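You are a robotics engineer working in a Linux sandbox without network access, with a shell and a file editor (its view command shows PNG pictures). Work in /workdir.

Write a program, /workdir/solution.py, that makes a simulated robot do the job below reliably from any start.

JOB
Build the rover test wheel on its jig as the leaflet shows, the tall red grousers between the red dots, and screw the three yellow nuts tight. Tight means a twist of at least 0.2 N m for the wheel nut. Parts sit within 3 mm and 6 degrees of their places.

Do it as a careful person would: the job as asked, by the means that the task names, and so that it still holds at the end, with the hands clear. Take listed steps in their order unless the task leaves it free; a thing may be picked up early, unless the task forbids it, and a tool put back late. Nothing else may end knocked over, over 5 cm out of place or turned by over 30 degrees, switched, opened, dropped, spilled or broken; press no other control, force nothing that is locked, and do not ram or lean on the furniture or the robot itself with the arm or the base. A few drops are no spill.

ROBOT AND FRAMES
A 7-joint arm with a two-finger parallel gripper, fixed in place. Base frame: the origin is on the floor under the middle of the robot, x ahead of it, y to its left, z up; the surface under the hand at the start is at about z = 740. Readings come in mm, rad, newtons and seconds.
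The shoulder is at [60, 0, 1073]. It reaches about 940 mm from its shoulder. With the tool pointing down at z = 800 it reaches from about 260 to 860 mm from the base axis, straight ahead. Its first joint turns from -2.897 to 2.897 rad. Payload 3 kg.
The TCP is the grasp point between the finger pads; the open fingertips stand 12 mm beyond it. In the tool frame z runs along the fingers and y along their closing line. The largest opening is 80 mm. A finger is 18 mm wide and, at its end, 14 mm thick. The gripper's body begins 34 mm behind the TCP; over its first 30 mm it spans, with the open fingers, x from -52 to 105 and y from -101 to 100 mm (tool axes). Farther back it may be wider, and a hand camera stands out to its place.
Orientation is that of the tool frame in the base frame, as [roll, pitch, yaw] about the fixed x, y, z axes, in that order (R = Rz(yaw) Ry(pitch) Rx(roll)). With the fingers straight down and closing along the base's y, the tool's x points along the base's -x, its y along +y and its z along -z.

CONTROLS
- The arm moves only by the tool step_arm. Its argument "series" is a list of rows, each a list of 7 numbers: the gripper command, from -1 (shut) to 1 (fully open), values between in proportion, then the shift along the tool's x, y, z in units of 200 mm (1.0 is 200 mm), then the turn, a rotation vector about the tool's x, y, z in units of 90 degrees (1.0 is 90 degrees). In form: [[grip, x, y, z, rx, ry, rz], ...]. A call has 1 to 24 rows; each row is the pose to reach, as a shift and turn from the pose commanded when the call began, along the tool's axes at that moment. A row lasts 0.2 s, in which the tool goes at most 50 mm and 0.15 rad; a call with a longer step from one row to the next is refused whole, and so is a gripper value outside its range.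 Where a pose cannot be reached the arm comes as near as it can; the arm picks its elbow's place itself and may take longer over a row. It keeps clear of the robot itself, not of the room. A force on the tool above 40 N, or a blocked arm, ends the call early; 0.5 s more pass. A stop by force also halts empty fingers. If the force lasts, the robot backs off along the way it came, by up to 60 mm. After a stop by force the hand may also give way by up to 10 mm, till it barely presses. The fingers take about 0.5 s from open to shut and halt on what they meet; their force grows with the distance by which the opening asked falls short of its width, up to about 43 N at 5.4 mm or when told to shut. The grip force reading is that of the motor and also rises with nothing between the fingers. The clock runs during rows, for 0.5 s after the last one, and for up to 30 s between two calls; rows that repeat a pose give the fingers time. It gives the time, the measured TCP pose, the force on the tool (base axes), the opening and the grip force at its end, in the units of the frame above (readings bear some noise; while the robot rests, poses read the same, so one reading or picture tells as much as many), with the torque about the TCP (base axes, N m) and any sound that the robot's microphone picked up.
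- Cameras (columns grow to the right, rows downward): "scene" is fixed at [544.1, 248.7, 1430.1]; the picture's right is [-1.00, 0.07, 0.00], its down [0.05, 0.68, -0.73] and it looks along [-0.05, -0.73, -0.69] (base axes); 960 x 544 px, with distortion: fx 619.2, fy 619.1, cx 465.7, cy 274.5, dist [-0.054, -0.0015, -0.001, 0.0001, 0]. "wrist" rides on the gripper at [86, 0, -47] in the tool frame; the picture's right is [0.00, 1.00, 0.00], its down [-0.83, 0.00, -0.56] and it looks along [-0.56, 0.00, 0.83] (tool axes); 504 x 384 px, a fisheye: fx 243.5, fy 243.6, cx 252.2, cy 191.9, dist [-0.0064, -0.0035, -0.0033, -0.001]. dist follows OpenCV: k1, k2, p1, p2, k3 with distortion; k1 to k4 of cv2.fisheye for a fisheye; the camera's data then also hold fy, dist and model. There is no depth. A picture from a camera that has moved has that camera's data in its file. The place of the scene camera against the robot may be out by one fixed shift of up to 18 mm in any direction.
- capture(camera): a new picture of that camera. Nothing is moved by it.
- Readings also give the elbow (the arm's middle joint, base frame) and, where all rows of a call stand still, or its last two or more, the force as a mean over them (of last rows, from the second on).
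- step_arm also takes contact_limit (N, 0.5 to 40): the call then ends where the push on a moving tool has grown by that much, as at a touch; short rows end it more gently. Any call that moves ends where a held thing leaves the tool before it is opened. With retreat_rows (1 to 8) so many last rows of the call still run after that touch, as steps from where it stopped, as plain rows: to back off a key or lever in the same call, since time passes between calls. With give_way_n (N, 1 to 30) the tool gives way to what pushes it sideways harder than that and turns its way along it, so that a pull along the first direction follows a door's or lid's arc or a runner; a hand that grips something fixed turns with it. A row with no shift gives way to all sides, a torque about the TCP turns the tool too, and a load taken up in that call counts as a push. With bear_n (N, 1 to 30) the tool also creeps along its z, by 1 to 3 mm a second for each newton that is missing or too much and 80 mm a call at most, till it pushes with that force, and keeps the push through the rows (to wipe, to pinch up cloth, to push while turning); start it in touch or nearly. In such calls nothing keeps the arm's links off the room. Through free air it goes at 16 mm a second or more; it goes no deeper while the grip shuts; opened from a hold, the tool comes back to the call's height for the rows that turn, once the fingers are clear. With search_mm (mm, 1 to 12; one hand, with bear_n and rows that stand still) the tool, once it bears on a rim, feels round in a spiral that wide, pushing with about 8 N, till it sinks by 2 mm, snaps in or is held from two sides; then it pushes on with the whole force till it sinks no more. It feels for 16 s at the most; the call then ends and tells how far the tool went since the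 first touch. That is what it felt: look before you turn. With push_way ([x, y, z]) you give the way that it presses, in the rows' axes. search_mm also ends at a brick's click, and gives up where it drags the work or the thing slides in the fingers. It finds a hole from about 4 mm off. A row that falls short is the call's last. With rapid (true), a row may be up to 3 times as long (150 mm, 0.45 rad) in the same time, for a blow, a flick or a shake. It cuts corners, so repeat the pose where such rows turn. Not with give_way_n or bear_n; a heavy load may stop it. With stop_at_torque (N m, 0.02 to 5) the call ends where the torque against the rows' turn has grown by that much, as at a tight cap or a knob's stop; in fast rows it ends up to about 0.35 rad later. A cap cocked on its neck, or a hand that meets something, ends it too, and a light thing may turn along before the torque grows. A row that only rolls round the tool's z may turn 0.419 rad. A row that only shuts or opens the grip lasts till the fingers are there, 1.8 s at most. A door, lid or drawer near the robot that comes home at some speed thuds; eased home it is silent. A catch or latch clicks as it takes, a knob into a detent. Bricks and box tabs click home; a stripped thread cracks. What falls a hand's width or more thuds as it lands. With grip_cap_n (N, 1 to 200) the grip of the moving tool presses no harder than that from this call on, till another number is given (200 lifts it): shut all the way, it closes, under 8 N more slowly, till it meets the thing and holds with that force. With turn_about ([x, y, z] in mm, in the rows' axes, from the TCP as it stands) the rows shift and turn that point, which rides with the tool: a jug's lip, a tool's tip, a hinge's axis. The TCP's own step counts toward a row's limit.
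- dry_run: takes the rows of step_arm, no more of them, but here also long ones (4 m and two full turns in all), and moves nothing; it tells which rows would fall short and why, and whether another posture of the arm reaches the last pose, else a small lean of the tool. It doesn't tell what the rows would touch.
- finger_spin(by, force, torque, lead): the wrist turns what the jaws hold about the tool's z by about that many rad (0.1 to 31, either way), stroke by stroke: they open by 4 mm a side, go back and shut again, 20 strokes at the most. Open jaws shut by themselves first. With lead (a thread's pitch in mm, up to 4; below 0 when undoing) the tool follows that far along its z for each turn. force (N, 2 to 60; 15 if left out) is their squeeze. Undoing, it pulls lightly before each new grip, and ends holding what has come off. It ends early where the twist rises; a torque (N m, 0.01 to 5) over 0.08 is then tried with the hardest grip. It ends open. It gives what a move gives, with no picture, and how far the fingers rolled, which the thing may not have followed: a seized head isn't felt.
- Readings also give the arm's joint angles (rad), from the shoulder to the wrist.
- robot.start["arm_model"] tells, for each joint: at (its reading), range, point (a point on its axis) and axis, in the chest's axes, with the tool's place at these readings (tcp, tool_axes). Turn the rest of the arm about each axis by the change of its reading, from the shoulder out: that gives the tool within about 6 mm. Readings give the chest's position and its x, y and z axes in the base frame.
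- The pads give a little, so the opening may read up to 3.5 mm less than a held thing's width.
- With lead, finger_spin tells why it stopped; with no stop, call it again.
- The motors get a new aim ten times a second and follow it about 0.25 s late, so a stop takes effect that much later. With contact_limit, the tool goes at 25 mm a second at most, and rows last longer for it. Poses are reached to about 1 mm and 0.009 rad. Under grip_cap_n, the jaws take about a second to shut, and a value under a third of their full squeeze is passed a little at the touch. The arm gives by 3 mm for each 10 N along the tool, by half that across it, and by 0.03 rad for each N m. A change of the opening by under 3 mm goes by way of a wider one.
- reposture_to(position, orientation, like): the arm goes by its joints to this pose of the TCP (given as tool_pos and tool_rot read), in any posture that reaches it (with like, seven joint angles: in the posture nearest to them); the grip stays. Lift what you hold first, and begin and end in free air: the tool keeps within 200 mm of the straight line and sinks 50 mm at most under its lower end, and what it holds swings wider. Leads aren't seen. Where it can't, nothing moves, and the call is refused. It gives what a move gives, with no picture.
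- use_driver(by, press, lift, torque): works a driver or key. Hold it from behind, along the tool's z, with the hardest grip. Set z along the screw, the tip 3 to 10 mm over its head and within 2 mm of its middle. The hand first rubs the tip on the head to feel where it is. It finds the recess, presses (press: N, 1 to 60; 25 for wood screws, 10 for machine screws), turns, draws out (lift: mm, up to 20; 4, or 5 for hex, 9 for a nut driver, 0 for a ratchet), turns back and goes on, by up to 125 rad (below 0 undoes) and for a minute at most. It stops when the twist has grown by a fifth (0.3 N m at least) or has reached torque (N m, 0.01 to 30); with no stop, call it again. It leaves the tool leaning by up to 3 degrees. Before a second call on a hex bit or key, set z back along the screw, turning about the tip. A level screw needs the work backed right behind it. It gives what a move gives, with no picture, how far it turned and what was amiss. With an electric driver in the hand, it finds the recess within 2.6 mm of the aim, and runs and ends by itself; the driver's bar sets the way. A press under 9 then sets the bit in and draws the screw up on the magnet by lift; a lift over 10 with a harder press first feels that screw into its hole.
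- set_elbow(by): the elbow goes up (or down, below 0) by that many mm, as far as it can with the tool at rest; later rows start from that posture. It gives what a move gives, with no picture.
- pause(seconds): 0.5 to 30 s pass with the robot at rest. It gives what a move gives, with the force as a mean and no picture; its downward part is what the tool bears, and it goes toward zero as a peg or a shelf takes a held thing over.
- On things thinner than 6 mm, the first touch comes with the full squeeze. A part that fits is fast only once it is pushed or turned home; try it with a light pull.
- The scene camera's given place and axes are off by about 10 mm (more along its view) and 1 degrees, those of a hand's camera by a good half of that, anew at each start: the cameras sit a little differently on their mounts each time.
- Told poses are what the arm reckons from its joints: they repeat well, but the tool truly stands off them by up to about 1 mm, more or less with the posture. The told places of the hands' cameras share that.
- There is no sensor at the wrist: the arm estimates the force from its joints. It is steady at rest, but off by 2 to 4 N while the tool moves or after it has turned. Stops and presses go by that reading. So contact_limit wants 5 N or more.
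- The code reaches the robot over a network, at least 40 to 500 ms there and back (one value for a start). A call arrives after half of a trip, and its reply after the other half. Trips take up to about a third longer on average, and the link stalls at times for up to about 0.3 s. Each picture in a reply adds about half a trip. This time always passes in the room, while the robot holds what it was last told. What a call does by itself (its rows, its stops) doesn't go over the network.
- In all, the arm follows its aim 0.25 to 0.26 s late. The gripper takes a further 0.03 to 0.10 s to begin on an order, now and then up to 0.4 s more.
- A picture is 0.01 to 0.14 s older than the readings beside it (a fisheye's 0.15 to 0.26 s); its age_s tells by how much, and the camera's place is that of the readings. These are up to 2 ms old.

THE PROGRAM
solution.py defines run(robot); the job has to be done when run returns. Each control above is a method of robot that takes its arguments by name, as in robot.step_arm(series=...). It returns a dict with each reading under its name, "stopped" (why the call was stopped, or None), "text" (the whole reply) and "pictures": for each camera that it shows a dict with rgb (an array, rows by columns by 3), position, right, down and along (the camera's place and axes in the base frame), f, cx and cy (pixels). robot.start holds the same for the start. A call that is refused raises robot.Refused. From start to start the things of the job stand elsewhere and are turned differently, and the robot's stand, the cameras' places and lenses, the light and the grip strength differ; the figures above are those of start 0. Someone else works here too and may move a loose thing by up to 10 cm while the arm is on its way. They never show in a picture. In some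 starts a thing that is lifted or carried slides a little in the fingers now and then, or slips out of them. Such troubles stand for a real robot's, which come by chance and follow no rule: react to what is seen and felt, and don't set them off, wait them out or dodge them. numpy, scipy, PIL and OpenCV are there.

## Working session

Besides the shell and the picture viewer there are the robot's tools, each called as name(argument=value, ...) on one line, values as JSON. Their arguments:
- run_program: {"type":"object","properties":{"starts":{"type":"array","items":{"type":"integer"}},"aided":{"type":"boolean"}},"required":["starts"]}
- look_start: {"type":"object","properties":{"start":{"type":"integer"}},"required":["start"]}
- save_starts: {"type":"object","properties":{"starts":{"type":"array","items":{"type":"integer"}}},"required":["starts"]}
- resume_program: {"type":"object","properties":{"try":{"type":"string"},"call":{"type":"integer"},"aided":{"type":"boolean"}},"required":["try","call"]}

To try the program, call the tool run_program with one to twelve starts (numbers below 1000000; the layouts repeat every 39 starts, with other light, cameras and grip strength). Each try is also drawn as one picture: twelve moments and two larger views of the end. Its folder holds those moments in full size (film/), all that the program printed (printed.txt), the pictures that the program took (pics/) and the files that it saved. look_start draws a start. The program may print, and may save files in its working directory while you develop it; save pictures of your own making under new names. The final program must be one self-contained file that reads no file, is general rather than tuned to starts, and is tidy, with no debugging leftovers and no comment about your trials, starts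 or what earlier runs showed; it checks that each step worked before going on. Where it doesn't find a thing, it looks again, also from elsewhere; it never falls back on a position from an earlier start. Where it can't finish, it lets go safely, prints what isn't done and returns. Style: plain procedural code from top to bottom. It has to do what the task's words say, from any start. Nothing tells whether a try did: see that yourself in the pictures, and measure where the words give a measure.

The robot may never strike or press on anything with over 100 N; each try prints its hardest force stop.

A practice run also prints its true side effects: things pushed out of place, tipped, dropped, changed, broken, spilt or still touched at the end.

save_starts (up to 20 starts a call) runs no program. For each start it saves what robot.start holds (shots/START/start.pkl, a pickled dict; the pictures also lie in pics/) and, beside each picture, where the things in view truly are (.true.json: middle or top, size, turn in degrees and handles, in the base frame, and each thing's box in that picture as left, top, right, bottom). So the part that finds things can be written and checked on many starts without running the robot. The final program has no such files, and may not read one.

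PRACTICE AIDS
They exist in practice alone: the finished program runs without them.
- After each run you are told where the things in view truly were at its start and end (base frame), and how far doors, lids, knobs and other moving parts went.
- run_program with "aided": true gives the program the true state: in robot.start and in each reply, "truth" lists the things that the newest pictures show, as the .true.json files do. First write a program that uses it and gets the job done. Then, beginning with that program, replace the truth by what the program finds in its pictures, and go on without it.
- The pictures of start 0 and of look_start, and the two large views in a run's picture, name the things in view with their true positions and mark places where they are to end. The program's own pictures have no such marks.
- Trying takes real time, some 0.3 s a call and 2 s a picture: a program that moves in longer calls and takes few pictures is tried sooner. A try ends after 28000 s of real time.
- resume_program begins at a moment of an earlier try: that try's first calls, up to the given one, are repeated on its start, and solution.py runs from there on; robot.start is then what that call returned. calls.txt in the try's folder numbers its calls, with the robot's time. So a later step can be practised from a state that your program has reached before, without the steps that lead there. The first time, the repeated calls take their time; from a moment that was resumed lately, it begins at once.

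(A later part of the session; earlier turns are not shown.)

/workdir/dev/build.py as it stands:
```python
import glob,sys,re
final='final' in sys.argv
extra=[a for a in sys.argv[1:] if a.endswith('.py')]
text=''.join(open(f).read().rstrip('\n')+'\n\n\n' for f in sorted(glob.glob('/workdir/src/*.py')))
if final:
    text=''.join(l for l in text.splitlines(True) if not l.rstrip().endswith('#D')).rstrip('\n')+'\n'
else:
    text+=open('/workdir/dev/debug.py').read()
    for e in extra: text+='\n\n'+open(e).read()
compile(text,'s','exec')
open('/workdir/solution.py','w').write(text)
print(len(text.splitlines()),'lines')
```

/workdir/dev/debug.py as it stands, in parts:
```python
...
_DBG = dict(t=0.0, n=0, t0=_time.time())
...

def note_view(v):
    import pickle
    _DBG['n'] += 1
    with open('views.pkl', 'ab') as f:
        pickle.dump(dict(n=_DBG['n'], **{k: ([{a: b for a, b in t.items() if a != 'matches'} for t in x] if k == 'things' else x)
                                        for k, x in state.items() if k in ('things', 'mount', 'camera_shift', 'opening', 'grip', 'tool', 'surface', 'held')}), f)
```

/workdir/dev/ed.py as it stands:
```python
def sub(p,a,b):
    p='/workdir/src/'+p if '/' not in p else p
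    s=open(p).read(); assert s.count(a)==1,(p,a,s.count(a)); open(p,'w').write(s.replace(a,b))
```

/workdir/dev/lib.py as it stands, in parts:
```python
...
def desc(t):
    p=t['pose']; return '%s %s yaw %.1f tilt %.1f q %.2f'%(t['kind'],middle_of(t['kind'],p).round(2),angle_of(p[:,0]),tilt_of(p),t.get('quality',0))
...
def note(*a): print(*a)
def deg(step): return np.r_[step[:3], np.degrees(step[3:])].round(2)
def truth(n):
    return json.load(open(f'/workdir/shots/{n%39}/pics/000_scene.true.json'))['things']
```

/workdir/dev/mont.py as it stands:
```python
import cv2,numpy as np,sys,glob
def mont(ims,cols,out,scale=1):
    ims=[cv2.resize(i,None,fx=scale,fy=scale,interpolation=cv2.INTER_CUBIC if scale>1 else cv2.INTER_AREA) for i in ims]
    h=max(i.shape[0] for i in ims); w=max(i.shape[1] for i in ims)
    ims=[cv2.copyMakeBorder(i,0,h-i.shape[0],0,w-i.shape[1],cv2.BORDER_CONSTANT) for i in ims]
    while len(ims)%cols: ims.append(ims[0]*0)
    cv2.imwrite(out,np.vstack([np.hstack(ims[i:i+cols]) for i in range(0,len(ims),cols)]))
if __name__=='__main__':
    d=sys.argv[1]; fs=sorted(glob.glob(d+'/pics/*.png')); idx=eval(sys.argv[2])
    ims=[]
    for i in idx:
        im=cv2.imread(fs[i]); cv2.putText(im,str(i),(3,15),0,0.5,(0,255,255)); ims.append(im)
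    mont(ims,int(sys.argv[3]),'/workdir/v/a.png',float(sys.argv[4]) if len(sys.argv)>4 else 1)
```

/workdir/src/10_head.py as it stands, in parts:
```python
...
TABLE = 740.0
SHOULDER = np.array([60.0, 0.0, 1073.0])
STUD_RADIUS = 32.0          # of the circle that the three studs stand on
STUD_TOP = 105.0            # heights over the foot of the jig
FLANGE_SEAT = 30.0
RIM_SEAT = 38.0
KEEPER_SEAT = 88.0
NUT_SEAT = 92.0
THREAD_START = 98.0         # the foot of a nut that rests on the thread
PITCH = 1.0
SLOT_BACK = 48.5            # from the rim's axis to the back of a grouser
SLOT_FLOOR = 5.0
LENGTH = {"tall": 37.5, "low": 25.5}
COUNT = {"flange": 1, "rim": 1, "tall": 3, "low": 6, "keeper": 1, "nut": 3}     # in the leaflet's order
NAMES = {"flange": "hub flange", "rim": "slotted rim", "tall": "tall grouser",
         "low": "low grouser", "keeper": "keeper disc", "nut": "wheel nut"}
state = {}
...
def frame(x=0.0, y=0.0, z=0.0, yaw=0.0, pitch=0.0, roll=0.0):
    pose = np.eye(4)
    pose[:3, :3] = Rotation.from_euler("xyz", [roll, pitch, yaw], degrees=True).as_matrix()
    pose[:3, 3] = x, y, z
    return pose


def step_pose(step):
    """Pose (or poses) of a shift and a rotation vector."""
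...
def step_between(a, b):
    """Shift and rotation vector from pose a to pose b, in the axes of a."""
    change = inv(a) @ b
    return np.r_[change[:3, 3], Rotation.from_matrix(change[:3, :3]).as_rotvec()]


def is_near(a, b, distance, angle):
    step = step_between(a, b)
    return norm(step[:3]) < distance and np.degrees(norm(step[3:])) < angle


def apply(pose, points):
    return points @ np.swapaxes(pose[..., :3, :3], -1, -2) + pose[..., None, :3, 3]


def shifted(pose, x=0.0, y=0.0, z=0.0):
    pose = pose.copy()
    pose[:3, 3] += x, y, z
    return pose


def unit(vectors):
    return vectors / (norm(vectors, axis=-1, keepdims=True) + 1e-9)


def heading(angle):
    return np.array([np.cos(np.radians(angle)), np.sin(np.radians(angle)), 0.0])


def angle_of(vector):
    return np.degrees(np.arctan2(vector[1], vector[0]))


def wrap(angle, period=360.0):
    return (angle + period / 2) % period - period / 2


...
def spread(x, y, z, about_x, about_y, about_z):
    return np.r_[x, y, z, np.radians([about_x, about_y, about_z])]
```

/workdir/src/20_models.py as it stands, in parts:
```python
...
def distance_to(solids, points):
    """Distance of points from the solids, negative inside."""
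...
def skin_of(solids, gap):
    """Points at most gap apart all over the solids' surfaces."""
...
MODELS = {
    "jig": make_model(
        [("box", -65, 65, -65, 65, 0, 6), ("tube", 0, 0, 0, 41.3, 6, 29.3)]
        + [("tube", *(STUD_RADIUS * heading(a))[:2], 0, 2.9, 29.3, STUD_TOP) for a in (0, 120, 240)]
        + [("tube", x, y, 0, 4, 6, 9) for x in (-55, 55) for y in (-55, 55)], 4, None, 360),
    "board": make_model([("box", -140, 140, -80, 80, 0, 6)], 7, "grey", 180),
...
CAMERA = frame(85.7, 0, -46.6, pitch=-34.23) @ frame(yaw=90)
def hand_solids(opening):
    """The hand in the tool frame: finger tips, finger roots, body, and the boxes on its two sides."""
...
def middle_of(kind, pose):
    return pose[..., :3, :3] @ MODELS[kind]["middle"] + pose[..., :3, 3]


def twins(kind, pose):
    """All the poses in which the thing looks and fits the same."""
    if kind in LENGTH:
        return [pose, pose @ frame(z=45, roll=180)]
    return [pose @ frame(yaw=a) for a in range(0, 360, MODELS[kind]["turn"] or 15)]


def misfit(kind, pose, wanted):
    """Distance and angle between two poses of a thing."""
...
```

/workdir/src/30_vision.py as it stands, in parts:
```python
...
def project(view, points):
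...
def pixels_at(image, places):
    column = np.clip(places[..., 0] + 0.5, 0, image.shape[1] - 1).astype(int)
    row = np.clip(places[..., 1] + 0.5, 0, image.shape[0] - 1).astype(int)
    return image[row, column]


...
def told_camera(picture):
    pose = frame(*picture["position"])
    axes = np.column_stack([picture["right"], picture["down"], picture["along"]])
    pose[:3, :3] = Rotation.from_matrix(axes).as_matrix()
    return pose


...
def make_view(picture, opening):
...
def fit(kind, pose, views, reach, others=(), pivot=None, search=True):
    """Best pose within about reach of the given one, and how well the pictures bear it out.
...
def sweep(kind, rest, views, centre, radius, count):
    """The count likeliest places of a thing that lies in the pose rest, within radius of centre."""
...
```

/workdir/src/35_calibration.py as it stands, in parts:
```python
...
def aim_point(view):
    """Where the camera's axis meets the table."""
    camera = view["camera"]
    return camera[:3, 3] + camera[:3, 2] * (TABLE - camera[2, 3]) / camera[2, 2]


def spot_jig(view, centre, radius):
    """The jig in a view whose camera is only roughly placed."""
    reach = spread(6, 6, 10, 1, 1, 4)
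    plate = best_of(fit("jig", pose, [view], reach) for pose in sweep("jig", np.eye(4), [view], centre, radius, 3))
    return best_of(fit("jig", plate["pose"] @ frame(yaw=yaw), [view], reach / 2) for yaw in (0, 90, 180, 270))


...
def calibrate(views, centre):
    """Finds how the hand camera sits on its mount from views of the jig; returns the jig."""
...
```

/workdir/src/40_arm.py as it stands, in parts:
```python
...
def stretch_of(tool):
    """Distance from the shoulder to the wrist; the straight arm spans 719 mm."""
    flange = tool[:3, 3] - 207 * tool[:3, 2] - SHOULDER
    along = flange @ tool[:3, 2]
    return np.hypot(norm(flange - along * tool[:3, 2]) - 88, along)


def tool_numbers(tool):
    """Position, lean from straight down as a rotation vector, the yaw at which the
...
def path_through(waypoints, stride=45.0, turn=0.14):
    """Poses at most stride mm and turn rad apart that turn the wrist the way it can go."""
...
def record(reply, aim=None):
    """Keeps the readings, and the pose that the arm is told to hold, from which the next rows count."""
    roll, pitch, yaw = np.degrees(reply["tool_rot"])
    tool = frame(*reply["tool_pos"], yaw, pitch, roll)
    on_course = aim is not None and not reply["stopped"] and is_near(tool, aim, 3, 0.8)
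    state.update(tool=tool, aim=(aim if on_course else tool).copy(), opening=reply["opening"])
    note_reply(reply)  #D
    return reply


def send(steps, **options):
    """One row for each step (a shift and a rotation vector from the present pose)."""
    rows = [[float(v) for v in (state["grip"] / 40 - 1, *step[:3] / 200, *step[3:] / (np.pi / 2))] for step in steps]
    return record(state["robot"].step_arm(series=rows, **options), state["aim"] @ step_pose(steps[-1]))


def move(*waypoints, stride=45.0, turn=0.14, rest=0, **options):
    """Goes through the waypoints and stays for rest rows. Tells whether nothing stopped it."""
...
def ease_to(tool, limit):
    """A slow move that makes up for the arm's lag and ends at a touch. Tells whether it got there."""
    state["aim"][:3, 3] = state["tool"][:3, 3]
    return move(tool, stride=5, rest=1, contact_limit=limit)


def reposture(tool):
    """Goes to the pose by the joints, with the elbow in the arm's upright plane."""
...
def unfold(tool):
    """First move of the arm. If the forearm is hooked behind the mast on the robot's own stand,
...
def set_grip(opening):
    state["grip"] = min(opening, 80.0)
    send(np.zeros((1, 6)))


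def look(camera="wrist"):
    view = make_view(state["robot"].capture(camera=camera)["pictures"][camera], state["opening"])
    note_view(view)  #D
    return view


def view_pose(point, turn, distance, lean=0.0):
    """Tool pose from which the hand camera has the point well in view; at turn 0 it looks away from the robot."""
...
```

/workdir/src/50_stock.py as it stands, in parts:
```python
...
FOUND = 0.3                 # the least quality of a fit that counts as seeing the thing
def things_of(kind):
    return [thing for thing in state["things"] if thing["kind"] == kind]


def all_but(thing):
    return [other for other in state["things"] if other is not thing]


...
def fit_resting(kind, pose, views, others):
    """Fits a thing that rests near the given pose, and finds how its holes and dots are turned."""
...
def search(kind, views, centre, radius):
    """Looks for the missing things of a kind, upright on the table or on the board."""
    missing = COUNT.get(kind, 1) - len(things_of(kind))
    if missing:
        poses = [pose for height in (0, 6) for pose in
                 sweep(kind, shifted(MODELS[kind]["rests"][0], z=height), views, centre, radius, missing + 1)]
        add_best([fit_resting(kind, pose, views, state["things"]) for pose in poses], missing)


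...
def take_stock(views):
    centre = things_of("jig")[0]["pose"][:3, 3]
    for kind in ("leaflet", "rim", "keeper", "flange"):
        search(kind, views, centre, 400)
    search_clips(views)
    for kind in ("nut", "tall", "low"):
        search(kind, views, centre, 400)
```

```bash
cd /workdir && cat > src/60_plan.py <<'E'
# ---------------------------------------------------------------- choosing grips and ways

# Each grip: point for the TCP, closing direction, width, and how little it is liked.
GRIPS = {
    "flange": [((0, 0, 22), (0, 1, 0), 27.5, 0)],
    "rim": [((-51.7, 0, 46), (1, 0, 0), 16.7, 0)],
    "keeper": [((0, 0, 18.5), (0, 1, 0), 25, 0)],
    "nut": [((0, 0, 26), (0, 1, 0), 25, 0)],
    **{kind: [((23, 0, 40), (0, 1, 0), 3, 0), ((length / 2, 0, 44), (1, 0, 0), length, 3)]
       for kind, length in LENGTH.items()},
}
# The way from the first touch to the seat, and how much of it a part may slide down by itself.
DEPTH = {"flange": STUD_TOP - FLANGE_SEAT, "rim": STUD_TOP - RIM_SEAT, "keeper": STUD_TOP - KEEPER_SEAT,
         "nut": STUD_TOP - THREAD_START, "tall": 45.0, "low": 45.0}
SLIDE = {"flange": 45, "rim": 20, "keeper": 6, "nut": 0, "tall": 33, "low": 33}
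PLAY = 13.0                 # the fingers open this much wider than the grip
FINGERS = skin_of(hand_solids(0.1)[:6], 2.5)
BODY = skin_of(hand_solids(0.1)[6:], 6)


def jig_pose():
    return things_of("jig")[0]["pose"]


def height_maps(things):
    """Heights of the table and the things on a 1 mm grid about the jig, widened by several margins."""
    heights = np.full((1200, 1200), TABLE, np.float32)
    for thing in things:
        points = apply(thing["pose"], MODELS[thing["kind"]]["skin"])
        column, row = np.clip(points[:, :2] - jig_pose()[:2, 3] + 600.5, 0, 1199).astype(int).T
        np.maximum.at(heights, (row, column), points[:, 2].astype(np.float32))
    maps = {margin: cv2.dilate(heights, cv2.getStructuringElement(cv2.MORPH_ELLIPSE, (2 * margin + 1,) * 2))
            for margin in (4, 12)}
    maps[0] = cv2.morphologyEx(heights, cv2.MORPH_CLOSE, np.ones((3, 3), np.uint8))
    return maps


def depth_in(heights, points):
    return (pixels_at(heights, points[:, :2] - jig_pose()[:2, 3] + 600) - points[:, 2]).max()


def rise_of(tool, opening, maps, margins=(0, 4)):
    """How much higher the hand has to be to clear everything."""
    fingers = FINGERS + np.sign(FINGERS) * [0, opening / 2, 0]
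    return max(depth_in(maps[margins[0]], apply(tool, fingers)) + 1, depth_in(maps[margins[1]], apply(tool, BODY)) + 3)


def strain_of(tool):
    """How little the arm likes a pose."""
    numbers, stretch = tool_numbers(tool), stretch_of(tool)
    lean = np.degrees(norm(numbers[3:6]))
    if stretch > 712 or lean > 62:
        return np.inf
    return lean / 10 + max(0, abs(numbers[7]) - 135) / 12 + max(0, stretch - 695) / 8


def seats_for(kind):
    """The places on the wheel that still lack a part of the kind."""
    if kind in LENGTH:
        rim = things_of("rim")[0]["pose"]
        seats = [rim @ frame(yaw=a) @ frame(SLOT_BACK, 0, SLOT_FLOOR)
                 for a in range(0, 360, 40) if (a % 120 == 0) == (kind == "tall")]
    elif kind == "nut":
        seats = [jig_pose() @ frame(yaw=a) @ frame(STUD_RADIUS, 0, THREAD_START) for a in (0, 120, 240)]
    else:
        seats = [jig_pose() @ frame(z=STUD_TOP - DEPTH[kind])]
    return [seat for seat in seats if not any(
        thing["placed"] and misfit(kind, thing["pose"], seat)[0] < 15 for thing in things_of(kind))]


def plan_put(kind, hold, opening, maps):
    """Cost, seat and height of letting go for a thing that has the pose hold in the tool frame."""
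    best = np.inf, None, 0.0
    poses = [pose for seat in seats_for(kind) for pose in twins(kind, seat)]
    for strain, pose in sorted(((strain_of(pose @ inv(hold)), pose) for pose in poses), key=lambda pair: pair[0]):
        if strain >= best[0]:
            break
        rise = max(0.0, rise_of(pose @ inv(hold), opening, maps))
        if rise <= SLIDE[kind] and strain + rise / 10 < best[0]:
            best = strain + rise / 10, pose, rise
    return best


def grips_on(thing):
    """Cost, tool pose and width of each way to take the thing, the likeliest first."""
    grips = []
    for pose in twins(thing["kind"], thing["pose"]):
        for (point, direction, width, dislike), side in itertools.product(GRIPS[thing["kind"]], (1, -1)):
            across = side * pose[:3, :3] @ direction
            if abs(across[2]) < 0.35 and pose[2, 2] > -0.7:
                down = unit(across * across[2] - [0, 0, 1])
                upright = frame(*apply(pose, point)[0])
                upright[:3, :3] = np.column_stack([np.cross(across, down), across, down])
                detour = norm(step_between(state["aim"], upright)[3:]) / 10
                for lean in range(-30, 31, 5):
                    tool = upright @ frame(pitch=lean)
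                    grips.append((dislike + detour + strain_of(tool), tool, width))
    return sorted(grips, key=lambda grip: grip[0])


def plan_pick(thing):
    """Tool pose and width of the best grip by which the thing can be both taken and put in, or None."""
    maps = height_maps(all_but(thing))
    best_cost, best = np.inf, None
    for cost, tool, width in grips_on(thing):
        if cost >= best_cost:
            break
        rise = max(0.0, rise_of(tool, width + PLAY, maps))
        if rise <= 4:
            tool = shifted(tool, z=rise)
            cost += rise / 3 + np.clip(rise_of(tool, width + PLAY, maps, (4, 12)), 0, 1)
            cost += plan_put(thing["kind"], inv(tool) @ thing["pose"], width + PLAY, maps)[0]
            if cost < best_cost:
                best_cost, best = cost, (tool, width)
    note("plan", desc(thing), "cost %.1f" % best_cost, best and (best[1], np.degrees(norm(tool_numbers(best[0])[3:6])).round(), tool_numbers(best[0])[7].round()))  #D
    return best
E
cat > dev/t15.py <<'E'
# approximate layouts of all 39 starts from the scene picture + truth
from lib import *
import lib
lib.note=lambda *a:None
N={v:k for k,v in NAMES.items()}
out={}
for n in range(39):
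    S=pickle.load(open(f'../shots/{n}/start.pkl','rb')); v=make_view(S['pictures']['scene'],80)
    T=truth(n)
    P=np.array([t['centre'] for t in T if t['name'] in N]); B=np.array([t['box'] for t in T if t['name'] in N]); c=(B[:,:2]+B[:,2:])/2
    def err(s):
        v['camera']=v['told']@step_pose(s); return np.r_[(project(v,P)-c).ravel(),s/spread(10,10,10,1,1,1)]
    err(least_squares(err,np.zeros(6),loss='soft_l1').x)
    J=spot_jig(v,aim_point(v),500); J=frame(*J['pose'][:2,3],TABLE,angle_of(J['pose'][:,0]))
    g=[t for t in T if 'grouser' in t['name']]; c=np.mean([t['centre'] for t in g],0)
    J=min([J@frame(yaw=a) for a in (0,90,180,270)],key=lambda p:apply(inv(p),c)[0,1])
    state['things']=[dict(kind='jig',pose=J,placed=True)]
    search('leaflet',[v],J[:3,3],400)
    for k in ('rim','keeper','flange'):
        t=[t for t in T if N.get(t['name'])==k]
        if not t: print(n,'no',k); continue
        f=fit_resting(k,frame(*t[0]['centre'][:2],TABLE),[v],state['things']); state['things'].append(dict(kind=k,pose=frame(*t[0]['centre'][:2],TABLE,angle_of(f['pose'][:,0])),placed=False))
    yaw=angle_of(J[:,0])+wrap(g[0]['yaw']-angle_of(J[:,0]),180)
    for t in T:
        k=N.get(t['name'])
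        if k=='nut': state['things'].append(dict(kind=k,pose=frame(*t['centre'][:2],746),placed=False))
        if k in LENGTH:
            p=frame(*t['centre'][:2],746,yaw)@frame(-LENGTH[k]/2); state['things']+=[dict(kind=k,pose=p,placed=False),dict(kind='clip',pose=p,placed=False)]
    state['things'].append(dict(kind='board',pose=frame(*c[:2],740,yaw)@frame(-35),placed=False))
    out[n]=state['things']
    L=things_of('leaflet')
    print(n,len(out[n]),deg(step_between(J,L[0]['pose']))[:2].round() if L else None,end='; ',flush=True)
pickle.dump(out,open('layouts.pkl','wb'))
E
cat > dev/t16.py <<'E'
from lib import *
import lib
lib.note=lambda *a:None
for n,things in list(pickle.load(open('layouts.pkl','rb')).items())[int(sys.argv[1])::2]:
    state.update(things=things,aim=view_pose(things[0]['pose'][:3,3],0,300)); s=[]; t0=time.time()
    for kind,cnt in COUNT.items():
        for i in range(cnt):
            loose=sorted([t for t in things_of(kind) if not t['placed']],key=lambda t:norm(t['pose'][:3,3]-jig_pose()[:3,3]))
            for t in loose:
                p=plan_pick(t)
                if p: break
            else:
                s.append(kind.upper()+'-FAIL' if loose else 'none'); continue
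            tool,w=p; hold=inv(tool)@t['pose']
            c,seat,rise=plan_put(kind,hold,w+PLAY,height_maps(all_but(t)))
            nb=tool_numbers(tool); lean=np.degrees(norm(nb[3:6])); tw=max(abs(nb[7]),abs(tool_numbers(seat@inv(hold))[7]))
            x=('L' if kind in LENGTH and w>5 else '')+(' l%.0f'%lean if lean>1 else '')+(' r%.0f'%rise if rise>(24 if kind=='flange' else 0.5) else '')+(' tw%.0f'%tw if tw>155 else '')+(' s%.0f'%stretch_of(tool) if stretch_of(tool)>705 else '')
            if x: s.append(kind[:2]+':'+x.strip())
            t.update(pose=seat,placed=True); state['aim']=seat@inv(hold)
    print(n,'%.0fs'%(time.time()-t0),' | '.join(s),flush=True)
E
cd dev; python3 t15.py; echo; (python3 t16.py 0 > /tmp/a.txt & python3 t16.py 1 > /tmp/b.txt; wait); cat /tmp/a.txt /tmp/b.txt | sort -n
```

```text
0 27 [192.   8.]; 1 27 [206.  -3.]; 2 27 [200.   3.]; 3 27 [175. -72.]; 4 27 [214. -18.]; 5 27 [212.   6.]; 6 27 [213. -26.]; 7 27 [210.  84.]; 8 27 [211.   5.]; 9 27 [204.  -0.]; 10 27 [210.   6.]; 11 27 [209. -10.]; 12 27 [209. -73.]; 13 27 [210. -40.]; 14 27 [214.  -1.]; 15 27 [203. -20.]; 16 27 [209.  -8.]; 17 27 [203.  -5.]; 18 27 [176. -60.]; 19 27 [211.  31.]; 20 27 [208. -31.]; 21 27 [205.  -4.]; 22 27 [204.   0.]; 23 27 [195.  -6.]; 24 27 [213. -69.]; 25 27 [212. -18.]; 26 27 [196.  14.]; 27 27 [212.  63.]; 28 27 [208.  67.]; 29 27 [208.   1.]; 30 27 [175. -65.]; 31 27 [208.  -2.]; 32 27 [205. -27.]; 33 27 [209. -12.]; 34 27 [214.  -2.]; 35 27 [216.  -6.]; 36 27 [204.   1.]; 37 27 [ 188. -107.]; 38 27 [202.   5.]; 
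0 4s lo:L r13
1 4s fl:l5 | ta:l5 | ta:tw161 | lo:L r13 | lo:L r13 | lo:l5 s708 | lo:l15 r18
2 4s ta:L r30 | lo:L r13 | lo:l5
3 4s lo:L r13 | lo:L l5 r13
4 4s ta:L r30 | lo:L r13
5 4s fl:s706 | ta:L r30 | lo:L r13 | lo:l10 r9 s709 | lo:tw167
6 4s ta:L r30 | lo:L r13
7 4s lo:L l5 r3 | lo:L r13 | ke:l10
8 4s fl:l20 r33 s708 | lo:L r13 | lo:L r13 | lo:l5 | ke:l25
9 4s fl:l5 | lo:L r13
10 4s lo:L r13
11 4s lo:L r13
12 4s ta:l5 | lo:L r13 | lo:L r13 | lo:l10 r9 | lo:l20 r28 | lo:tw164
13 4s fl:l15 r45 s711 | ta:l5 | lo:L r13 | lo:L r13 | lo:l5 | lo:l10 r9 | ke:l15
14 4s ta:L r30 | lo:L r13 | ke:l5
15 4s fl:l5 | ta:l15 r3 s709 | ta:l5 | lo:l20 r11 s705 | lo:l25 r16 s707 | ke:l25 s711
16 4s fl:l5 | lo:L r13 | lo:l10
17 4s 
18 3s ta:L r30 | ta:tw160 | lo:L | KEEPER-FAIL
19 4s lo:L l10 r12 | lo:l5
20 4s lo:L r13 | ke:l20
21 4s lo:L l10 r12 | lo:L r13 | lo:l5 | lo:l15 r6 tw165 | nu:l5
22 4s fl:l5 | lo:L r13 | lo:L r13
23 4s ta:L l10 r31 | lo:L l5 r2 | lo:L | lo:L r13
24 4s fl:l15 r30 | ta:L l10 r31 | lo:L l10 r11 | lo:L r13 | lo:L r13 | ke:l15
25 4s fl:l5 | lo:L r13 | ke:l5
26 4s ta:L r30 | ta:tw164 | lo:L r13 | lo:l10 r9
27 4s lo:L r13 | lo:L r13
28 4s lo:l10 | lo:L r13
29 4s ta:L r30 | ta:tw158 | lo:L r13 | lo:tw159
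30 4s ta:L r30 | ta:tw162 | lo:L r13
31 4s fl:l5 | ta:L r30 | ta:tw157 | lo:L r13
32 4s 
33 4s ta:L r30 | lo:L l5 r13 | lo:tw161
34 4s fl:l15 r30 | ta:l10 | ta:tw160 | lo:L r13 | lo:L r13 | lo:l10 r9 s711 | lo:l20 r28 s710
35 4s lo:l10 r9
36 4s fl:l15 r45 tw156 s708 | ta:L r30 | lo:l5 | lo:tw166
37 4s ta:L r30 | lo:L l10 r12 | lo:l5 | lo:L r13 | lo:l10 r9 s711
38 3s ta:tw156 | lo:L r13
```

```bash
cd /workdir/dev; cat > /tmp/t.py <<'E'
from lib import *
L=pickle.load(open('layouts.pkl','rb'))
for n,k in ((18,'keeper'),(8,'keeper'),(15,'keeper'),(13,'flange'),(36,'flange')):
    state.update(things=L[n],aim=view_pose(L[n][0]['pose'][:3,3],0,300))
    t=things_of(k)[0]; print(n,desc(t),norm((t['pose'][:3,3]-SHOULDER)[:2]),deg(step_between(jig_pose(),t['pose'])))
    maps=height_maps(all_but(t))
    for c,tool,w in grips_on(t)[:9]:
        print('  %.1f lean %.0f tw %.0f str %.0f rise %.1f'%(c,np.degrees(norm(tool_numbers(tool)[3:6])),tool_numbers(tool)[7],stretch_of(tool),rise_of(tool,w+PLAY,maps)),np.round(plan_put(k,inv(tool)@t['pose'],w+PLAY,maps)[::2],1))
E
PYTHONPATH=. python3 /tmp/t.py
```

```text
Traceback (most recent call last):
  File "/tmp/t.py", line 1, in <module>
    from lib import *
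  File "/workdir/dev/lib.py", line 2, in <module>
    for _f in sorted(glob.glob('/workdir/src/*.py')): exec(compile(open(_f).read(),_f,'exec'))
                                                      ~~~~^^^^^^^^^^^^^^^^^^^^^^^^^^^^^^^^^^^^
  File "/workdir/src/10_head.py", line 11, in <module>
    import cv2
ModuleNotFoundError: No module named 'cv2'
```

```bash
cd /workdir/dev; cp /tmp/t.py tt.py; python3 tt.py
```

```text
18 keeper [393.   818.   748.25] yaw -5.7 tilt 0.0 q 0.00 883.183446402841 [166.89 233.31   0.     0.     0.   -50.62]
  inf lean 30 tw -128 str 785 rise 8.1 [3. 0.]
  inf lean 25 tw -127 str 786 rise -1.5 [2.5 0. ]
  inf lean 20 tw -126 str 788 rise -3.6 [2. 0.]
  inf lean 15 tw -125 str 791 rise -4.1 [1.5 0. ]
  inf lean 10 tw -124 str 794 rise -4.6 [1. 0.]
  inf lean 5 tw -123 str 798 rise -5.3 [0.5 0. ]
  inf lean 0 tw -122 str 802 rise -6.0 [0. 0.]
  inf lean 5 tw -120 str 807 rise -5.3 [0.5 0. ]
  inf lean 10 tw -119 str 813 rise -4.6 [1. 0.]
8 keeper [412.   763.   748.25] yaw 51.7 tilt 0.0 q 0.00 840.2815004508906 [ 87.58 191.39   0.     0.     0.     6.81]
  2.5 lean 25 tw -63 str 694 rise -1.5 [2.5 0. ]
  2.8 lean 25 tw 117 str 694 rise -3.3 [2.5 0. ]
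  3.0 lean 30 tw -63 str 686 rise 8.1 [3. 0.]
  3.2 lean 20 tw -63 str 705 rise -3.6 [2. 0.]
  3.3 lean 30 tw 117 str 686 rise -3.0 [3. 0.]
  3.5 lean 20 tw 117 str 705 rise -3.6 [2. 0.]
  4.6 lean 30 tw 4 str 707 rise 8.1 [3.5 5. ]
  8.1 lean 30 tw -176 str 707 rise -3.0 [3.5 5. ]
  inf lean 15 tw -62 str 716 rise -4.1 [1.5 0. ]
15 keeper [427.   776.   748.25] yaw 55.9 tilt 0.0 q 0.00 858.408410955997 [110.24 275.21   0.     0.     0.    10.86]
  4.0 lean 30 tw -58 str 703 rise 8.1 [3. 0.]
  4.3 lean 30 tw 122 str 703 rise -3.0 [3. 0.]
  4.5 lean 25 tw -58 str 711 rise -1.5 [2.5 0. ]
  4.8 lean 25 tw 122 str 711 rise -3.3 [2.5 0. ]
  inf lean 20 tw -58 str 721 rise -3.6 [2. 0.]
  inf lean 15 tw -57 str 733 rise -4.1 [1.5 0. ]
  inf lean 10 tw -57 str 747 rise -4.6 [1. 0.]
  inf lean 5 tw -57 str 762 rise -5.3 [0.5 0. ]
  inf lean 0 tw -57 str 778 rise -6.0 [0. 0.]
13 flange [602.   637.   751.25] yaw 50.2 tilt 0.0 q 0.00 836.3808940907247 [134.57  15.45   0.     0.     0.     5.52]
  2.4 lean 20 tw -47 str 698 rise 90.3 [inf  0.]
  2.5 lean 25 tw -47 str 688 rise 100.0 [inf  0.]
  2.7 lean 20 tw 133 str 698 rise -7.1 [inf  0.]
  2.8 lean 25 tw 133 str 688 rise -6.8 [inf  0.]
  3.0 lean 30 tw -47 str 680 rise 109.6 [inf  0.]
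  3.3 lean 30 tw 133 str 680 rise 21.1 [inf  0.]
  3.4 lean 15 tw -47 str 711 rise 80.6 [ 6. 45.]
  3.8 lean 15 tw 133 str 711 rise -7.6 [ 6. 45.]
  inf lean 10 tw -47 str 724 rise 70.9 [ 5.2 42. ]
36 flange [ 560.   -663.    751.25] yaw -30.4 tilt 0.0 q 0.00 830.4029142530751 [120.49  23.08   0.     0.     0.    14.96]
  2.3 lean 20 tw -23 str 697 rise 85.0 [inf  0.]
  2.5 lean 25 tw -23 str 687 rise 93.5 [inf  0.]
  2.6 lean 25 tw -89 str 696 rise 53.8 [inf  0.]
  2.8 lean 25 tw 91 str 696 rise 53.8 [inf  0.]
  3.0 lean 30 tw -22 str 679 rise 101.8 [inf  0.]
  3.1 lean 30 tw -90 str 688 rise 62.4 [inf  0.]
  3.2 lean 15 tw -24 str 708 rise 76.6 [ 6. 45.]
  3.2 lean 20 tw -89 str 704 rise 39.3 [ 5.3 33.4]
  3.3 lean 30 tw 90 str 688 rise 62.4 [inf  0.]
```

```bash
cd /workdir && python3 - <<'E'
exec(open('dev/ed.py').read())
p='/workdir/src/60_plan.py'; s=open(p).read()
s=s[:s.index('def plan_put(')]+'''def spots_for(kind, maps):
    """Upright poses at the roomiest places of the table between the things of the job."""
    room = cv2.distanceTransform((maps[0] < TABLE + 2).astype(np.uint8), cv2.DIST_L2, 3)
    spots = []
    for x, y in itertools.product(range(-300, 301, 30), repeat=2):
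        spot = jig_pose()[:3, 3] + [x, y, 0]
        if room[y + 600, x + 600] > MODELS[kind]["size"] and cv2.pointPolygonTest(state["ground"], spot[:2], False) > 0:
            spots.append((max(0, abs(norm((spot - SHOULDER)[:2]) - 570) - 100) - min(room[y + 600, x + 600], 110), *spot))
    return [frame(*spot[1:], yaw) for spot in sorted(spots)[:3] for yaw in range(0, MODELS[kind]["turn"] or 1, 30)]


def plan_put(kind, hold, opening, goals, maps):
    """Cost, goal and height of letting go for a thing that has the pose hold in the tool frame."""
    best = np.inf, None, 0.0
    poses = [pose for goal in goals for pose in twins(kind, goal)]
    for strain, pose in sorted(((strain_of(pose @ inv(hold)), pose) for pose in poses), key=lambda pair: pair[0]):
        if strain >= best[0]:
            break
        rise = max(0.0, rise_of(pose @ inv(hold), opening, maps))
        if rise <= SLIDE[kind] * is_on_jig(kind, pose) and strain + rise / 10 < best[0]:
            best = strain + rise / 10, pose, rise
    return best


def grips_on(thing):
    """Cost, tool pose and width of each way to take the thing, the likeliest first."""
    grips = []
    for pose in twins(thing["kind"], thing["pose"]):
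        for (point, direction, width, dislike), side in itertools.product(GRIPS[thing["kind"]], (1, -1)):
            across = side * pose[:3, :3] @ direction
            if abs(across[2]) < 0.35 and pose[2, 2] > -0.7:
                down = unit(across * across[2] - [0, 0, 1])
                upright = frame(*apply(pose, point)[0])
                upright[:3, :3] = np.column_stack([np.cross(across, down), across, down])
                detour = norm(step_between(state["aim"], upright)[3:]) / 10
                for lean in range(-50, 51, 5):
                    tool = upright @ frame(pitch=lean)
                    grips.append((dislike + detour + strain_of(tool), tool, width))
    return sorted(grips, key=lambda grip: grip[0])


def plan_pick(thing, goals, maps):
    """Tool pose and width of the best grip by which the thing can be taken and brought to a goal, or None."""
    best_cost, best = np.inf, None
    for cost, tool, width in grips_on(thing):
        if cost >= best_cost:
            break
        rise = max(0.0, rise_of(tool, width + PLAY, maps))
        tool = shifted(tool, z=rise)
        hold = inv(tool) @ thing["pose"]
        if rise <= 4 and distance_to(hand_solids(width)[6:], apply(hold, MODELS[thing["kind"]]["hull"])).min() > 2:
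            cost += rise / 3 + np.clip(rise_of(tool, width + PLAY, maps, (4, 12)), 0, 1)
            cost += plan_put(thing["kind"], hold, width + PLAY, goals, maps)[0]
            if cost < best_cost:
                best_cost, best = cost, (tool, width)
    note("plan", desc(thing), "cost %.1f" % best_cost, best and np.array([best[1], np.degrees(norm(tool_numbers(best[0])[3:6])), tool_numbers(best[0])[7], stretch_of(best[0])]).round())  #D
    return best
'''
open(p,'w').write(s)
sub('60_plan.py','''    "flange": [((0, 0, 22), (0, 1, 0), 27.5, 0)],''','''    "flange": [((0, 0, 23), heading(a), 27.5, 0) for a in (0, 15, 30, 45)],''')
sub('60_plan.py','''[((0, 0, 18.5), (0, 1, 0), 25, 0)],''','''[((0, 0, 19.2), heading(a), 25, 0) for a in (0, 15, 30, 45)],''')
sub('60_plan.py','''def height_maps(''','''def is_on_jig(kind, pose):
    return norm((middle_of(kind, pose) - jig_pose()[:3, 3])[:2]) < 75


def height_maps(''')
sub('50_stock.py','''        poses = [pose for height in (0, 6) for pose in''','''        poses = [pose for height in ((0, 6) if MODELS[kind]["size"] < 40 else (0,)) for pose in''')
sub('50_stock.py','''("leaflet", "rim", "keeper", "flange")''','''("leaflet", "rim", "keeper", "flange", "board")''')
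sub('40_arm.py','''    view = make_view(state["robot"].capture(camera=camera)["pictures"][camera], state["opening"])
    note_view(view)  #D
    return view
''','''    reply = state["robot"].capture(camera=camera)
    note_view(reply)  #D
    return make_view(reply["pictures"][camera], state["opening"])
''')
sub('40_arm.py','''opening=reply["opening"])
''','''opening=reply["opening"],
                 joints=reply["joint angles"])
''')
s=open('dev/debug.py').read()
s=s[:s.index('def note_view')]+'''def note_view(r):
    import pickle
    _DBG['n'] += 1
    with open('views.pkl', 'ab') as f:
        pickle.dump(dict(n=_DBG['n'], truth=r.get('truth'), **{k: x for k, x in state.items() if k != 'robot'}), f)
    seen = _DBG.setdefault('truth', [])
    first = _DBG['n'] < 4
    for t in r.get('truth') or []:
        if not any(o['name'] == t['name'] and norm(np.subtract(o['centre'], t['centre'])) < 1.9 and abs(o['tilt'] - t['tilt']) < 3 for o in seen):
            seen.append(t)
            if not first:
                note('  TRUE', t['name'], t['centre'], 'yaw', t['yaw'], 'tilt', t['tilt'], 'in tool', apply(inv(state['tool']), np.array(t['centre']))[0].round(1))
'''
open('dev/debug.py','w').write(s)
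E
cat > src/70_handling.py <<'E'
# ---------------------------------------------------------------- handling the parts
# state["held"] is the thing in the fingers and state["hold"] its pose in the tool frame.

def way_to(goal):
    """Poses from here to the goal; a small part is led round the wheel, not over it."""
    poses = path_through([state["aim"], goal], 30)
    if state["held"] and state["held"]["kind"] in LENGTH and len(poses) > 2:
        centre = jig_pose()[:2, 3]
        first, last = state["aim"][:2, 3] - centre, goal[:2, 3] - centre
        for share, pose in zip(np.linspace(0, 1, len(poses) + 1)[1:], poses):
            bearing = angle_of(first) + share * wrap(angle_of(last) - angle_of(first))
            pose[:2, 3] = centre + max(90, norm(first) + share * (norm(last) - norm(first))) * heading(bearing)[:2]
    return [state["aim"], *poses, goal]


def travel(goal):
    """Goes up, across and down to the pose, no higher than it takes to clear all that is known."""
    held = state["held"]
    maps = height_maps(all_but(held))
    way = way_to(goal)
    top = max(TABLE + 75, state["aim"][2, 3], goal[2, 3])
    for pose in path_through(way, 12):
        top = max(top, pose[2, 3] + rise_of(pose, max(state["opening"], state["grip"]), maps, (12, 12)) + 8)
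        if held:
            load = apply(pose @ state["hold"], MODELS[held["kind"]]["skin"][::7])
            top = max(top, pose[2, 3] + depth_in(maps[12], load) + 10)
    way = [shifted(pose, z=top - pose[2, 3]) for pose in way]
    return move(way[0], *way, goal, stride=35, turn=0.148, rest=1)


def straighten_arm():
    """Brings the elbow back up when it has swung far to one side."""
    if abs(state["joints"][2]) > 0.7:
        move(shifted(state["aim"], z=max(0, TABLE + 230 - state["aim"][2, 3])))
        reposture(state["aim"])


def confirm(thing, view):
    """Fits a loose thing anew where it was last seen. Tells whether it is still there."""
    found = fit_resting(thing["kind"], thing["pose"], [view], all_but(thing))
    note("confirm", desc(found), deg(step_between(thing["pose"], found["pose"])))  #D
    if found["quality"] > FOUND:
        thing["pose"] = found["pose"]
    return found["quality"] > FOUND


def pick_up(thing, goals):
    """Takes a loose thing so that it can be brought to one of the goals. Tells whether it is held."""
    maps = height_maps(all_but(thing))
    grip = plan_pick(thing, goals, maps)
    state["grip"] = grip[1] + PLAY
    if not travel(shifted(grip[0], z=60)) or not confirm(thing, look()):
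        return False
    grip = plan_pick(thing, goals, maps)
    if not grip:
        return False
    tool, width = grip
    state["grip"] = width + PLAY
    if not is_near(state["aim"], shifted(tool, z=60), 8, 6):
        travel(shifted(tool, z=60))
    if ease_to(shifted(tool, z=26), 10):
        ease_to(tool, 8)
    note("at grip", deg(step_between(tool, state["tool"])))  #D
    if not is_near(state["tool"], tool, 3.5, 3):
        return False
    set_grip(0)
    state.update(held=thing, width=width, hold=inv(state["tool"]) @ thing["pose"])
    state["hold"][1] = (inv(tool) @ thing["pose"])[1]
    state["hold"][:3, :3] = Rotation.from_matrix(state["hold"][:3, :3]).as_matrix()
    return abs(state["opening"] - width + 0.7) < 1.7


def gauge_hold(view):
    """Measures how the held thing sits in the fingers. Tells whether it is still there."""
    if state["opening"] < min(state["width"] / 2, state["width"] - 2):
        return False
    kind, tool = state["held"]["kind"], view["tool"]
    steady = fit(kind, tool @ state["hold"], [view], spread(1, 0.5, 0.7, 0.7, 1.5, 0.7), pivot=tool, search=False)
    slid = fit(kind, tool @ state["hold"], [view], spread(7, 0.5, 8, 1, 15, 1), pivot=tool)
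    note("hold", "%.2f" % steady["quality"], deg(steady["step"]), "slid %.2f" % slid["quality"], deg(slid["step"]))  #D
    found = slid if slid["quality"] > 1.15 * steady["quality"] else steady
    state["hold"] = inv(tool) @ found["pose"]
    state["held"]["pose"] = found["pose"]
    return True


def let_go():
    state["held"]["pose"] = state["tool"] @ state["hold"]
    state["held"] = None
    set_grip(state["width"] + PLAY)


def refit_rim(view):
    """The rim has a little play on the studs."""
    rim = things_of("rim")[0]
    found = fit("rim", rim["pose"], [view], spread(0.5, 0.5, 0.1, 0.05, 0.05, 0.7), all_but(rim), search=False)
    note("rim", "%.2f" % found["quality"], deg(found["step"]))  #D
    if found["quality"] > FOUND:
        rim["pose"] = found["pose"]


def feel_for_hole():
    reply = send(np.zeros((2, 6)), bear_n=5, search_mm=3, push_way=(-state["aim"][2, :3]).tolist())
    return "sank" in (reply["stopped"] or "")


def insert():
    """Brings the held part to its seat, as far down as the hand can go with it. Tells whether it went in."""
    thing = state["held"]
    kind, depth = thing["kind"], DEPTH[thing["kind"]]
    maps = height_maps(all_but(thing))
    gauged = False
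    for _ in range(6):
        _, seat, rise = plan_put(kind, state["hold"], state["width"] + PLAY, seats_for(kind), maps)
        if seat is None:
            return False
        tool = seat @ inv(state["hold"])
        if gauged and is_near(state["aim"], shifted(tool, z=depth + 14), 6, 4):
            ease_to(shifted(tool, z=depth + 4), 8)
            note("over", (state["tool"] @ state["hold"] - seat)[:3, 3].round(2), deg(step_between(tool, state["tool"]))[3:], "rise %.1f" % rise)  #D
            entered = ease_to(shifted(tool, z=max(depth - 8, rise)), 7)
            if not entered and state["tool"][2, 3] > tool[2, 3] + depth - 4 and state["opening"] > 1:
                entered = feel_for_hole()
                tool[:2, 3] = state["tool"][:2, 3]
            if state["tool"][2, 3] < tool[2, 3] + depth - 4 and state["opening"] > 1:
                if state["tool"][2, 3] > tool[2, 3] + rise + 1.5:
                    move(shifted(state["aim"], z=tool[2, 3] + rise - state["tool"][2, 3]), stride=5, contact_limit=18)
                note("in", (state["tool"] @ state["hold"] - seat)[:3, 3].round(2))  #D
                return True
        travel(shifted(tool, z=depth + 14))
        view = look()
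        gauged = gauge_hold(view)
        if not gauged:
            return False
        if kind in LENGTH:
            refit_rim(view)
    return False


def set_down():
    """Stands the held thing on a free place of the table."""
    thing = state["held"]
    maps = height_maps(all_but(thing))
    goals = spots_for(thing["kind"], maps)
    for last in (False, True):
        goal = plan_put(thing["kind"], state["hold"], state["width"] + PLAY, goals, maps)[1]
        if goal is None or not travel(shifted(goal @ inv(state["hold"]), z=12)):
            return False
        if not last and not gauge_hold(look()):
            return False
    ease_to(shifted(goal @ inv(state["hold"]), z=-0.5), 6)
    return True


def screw_on():
    """Runs the held nut down its stud with the wrist, then tightens it. Tells whether it came tight."""
    stroke = 280.0
    for _ in range(6):
        angle = np.radians(tool_numbers(state["aim"])[7] + 135)
        if angle > 0.5:
            turns = np.linspace(0, angle, int(angle / 0.4) + 2)[1:]
            if send([np.r_[0, 0, PITCH * turn / (2 * np.pi), 0, 0, turn] for turn in turns], stop_at_torque=0.25)["stopped"]:
                break
        set_grip(state["width"] + 9)
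        send([np.r_[0, 0, 0, 0, 0, -turn] for turn in np.linspace(0, np.radians(stroke), 14)[1:]])
        set_grip(0)
    for _ in range(4):
        reply = record(state["robot"].finger_spin(by=4 * np.pi, force=60, torque=0.35, lead=PITCH))
        if reply["stopped"]:
            return "rose to the torque" in reply["stopped"]
    return False


def is_seated(thing, views):
    """Looks whether a part that was let go on the wheel has reached its seat."""
    kind = thing["kind"]
    seat = min((pose for goal in seats_for(kind) for pose in twins(kind, goal)),
               key=lambda pose: norm(step_between(pose, thing["pose"]) * [1, 1, 1, 30, 30, 30]))
    if kind == "nut":
        seat = shifted(seat, z=NUT_SEAT - THREAD_START)
    home = fit(kind, seat, views, spread(0.7, 0.7, 1, 0.5, 0.5, 1.5), all_but(thing), search=False)
    high = fit(kind, shifted(seat, z=DEPTH[kind] / 2), views, spread(1, 1, DEPTH[kind] / 2, 3, 3, 2), all_but(thing))
    found = high if high["quality"] > 1.1 * home["quality"] else home
    distance, angle = misfit(kind, found["pose"], seat)
    note("seated?", kind, "home %.2f" % home["quality"], deg(home["step"]), "high %.2f" % high["quality"], deg(step_between(seat, high["pose"])), "-> %.1f mm %.1f deg" % (distance, angle))  #D
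    thing["pose"] = found["pose"]
    return found["quality"] > FOUND and distance < 2.2 and angle < 5


def install(thing):
    """One go at putting a loose part on the wheel, or, where no grip serves for that, on a better place."""
    kind = thing["kind"]
    maps = height_maps(all_but(thing))
    direct = plan_pick(thing, seats_for(kind), maps)
    goals = seats_for(kind) if direct else spots_for(kind, maps)
    if not direct and not plan_pick(thing, goals, maps):
        return False
    done = pick_up(thing, goals) and (insert() if direct else set_down())
    if done and direct and kind == "nut":
        done = screw_on()
    if state["held"]:
        let_go()
    move(shifted(state["aim"], z=50), stride=15, rest=1)
    if done and direct:
        done = thing["placed"] = is_seated(thing, [look()])
    return done
E
cat > src/80_run.py <<'E'
# ---------------------------------------------------------------- the job

def look_at(point, *stands):
    """Views of a point; each stand is the turn, distance and lean of one view."""
    views = []
    for stand in stands:
        pose = view_pose(point, *stand)
        state["grip"] = 80.0
        if state["things"]:
            travel(pose)
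        else:
            move(pose, rest=2)
        views.append(look())
    return views


def find_work():
    """Finds the jig, calibrates the hand camera on it and finds all the other things."""
    scene = make_view(state["robot"].start["pictures"]["scene"], 80)
    centre = np.r_[spot_jig(scene, aim_point(scene), 500)["pose"][:2, 3], TABLE]
    unfold(view_pose(centre, 0, 340))
    views = [look()]
    centre = np.r_[spot_jig(views[0], centre, 120)["pose"][:2, 3], TABLE + 30]
    views += look_at(centre, (-85, 220), (0, 200, 20), (90, 220), (175, 250))
    jig = calibrate(views, centre)
    note(desc(jig))  #D
    state["things"] = [dict(kind="jig", pose=jig["pose"], placed=True)]
    search("leaflet", views, centre, 400)
    views += look_at(sweep("board", np.eye(4), views, centre, 400, 1)[0][:3, 3], (90, 240), (20, 260))
    take_stock(views)
    feet = np.vstack([apply(thing["pose"], MODELS[thing["kind"]]["hull"]) for thing in state["things"]])
    state["ground"] = cv2.convexHull(feet[feet[:, 2] < TABLE + 10, :2].astype(np.float32))


def find_again(thing):
    """Forgets where a thing was and looks for it around there."""
    state["things"] = all_but(thing)
    centre = np.r_[thing["pose"][:2, 3], TABLE]
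    search(thing["kind"], look_at(centre, (-60, 230), (50, 230), (160, 230)), centre, 140)


def build(kind):
    """Puts all parts of a kind on the wheel. Tells whether they all sit."""
    for _ in range(COUNT[kind] + 3):
        loose = [thing for thing in things_of(kind) if not thing["placed"]]
        if not loose:
            break
        thing = min(loose, key=lambda thing: norm(thing["pose"][:3, 3] - jig_pose()[:3, 3]))
        note("=====", desc(thing))  #D
        straighten_arm()
        if not install(thing):
            note("TROUBLE", kind)  #D
            find_again(thing)
    return not seats_for(kind)


def run(robot):
    mounted = told_camera(robot.start["pictures"]["wrist"]) @ inv(CAMERA)
    state.update(robot=robot, grip=80.0, mount=np.zeros(6), things=[], held=None,
                 camera_shift=mounted[:3, 3] - robot.start["tool_pos"])
    record(robot.start)
    find_work()
    for kind in COUNT:
        if not build(kind):
            print("Not done:", NAMES[kind])
            if kind not in LENGTH:
                break
    look_at(jig_pose()[:3, 3] + [0, 0, 70], (50, 220))
E
python3 dev/build.py
```

```text
1245 lines
```

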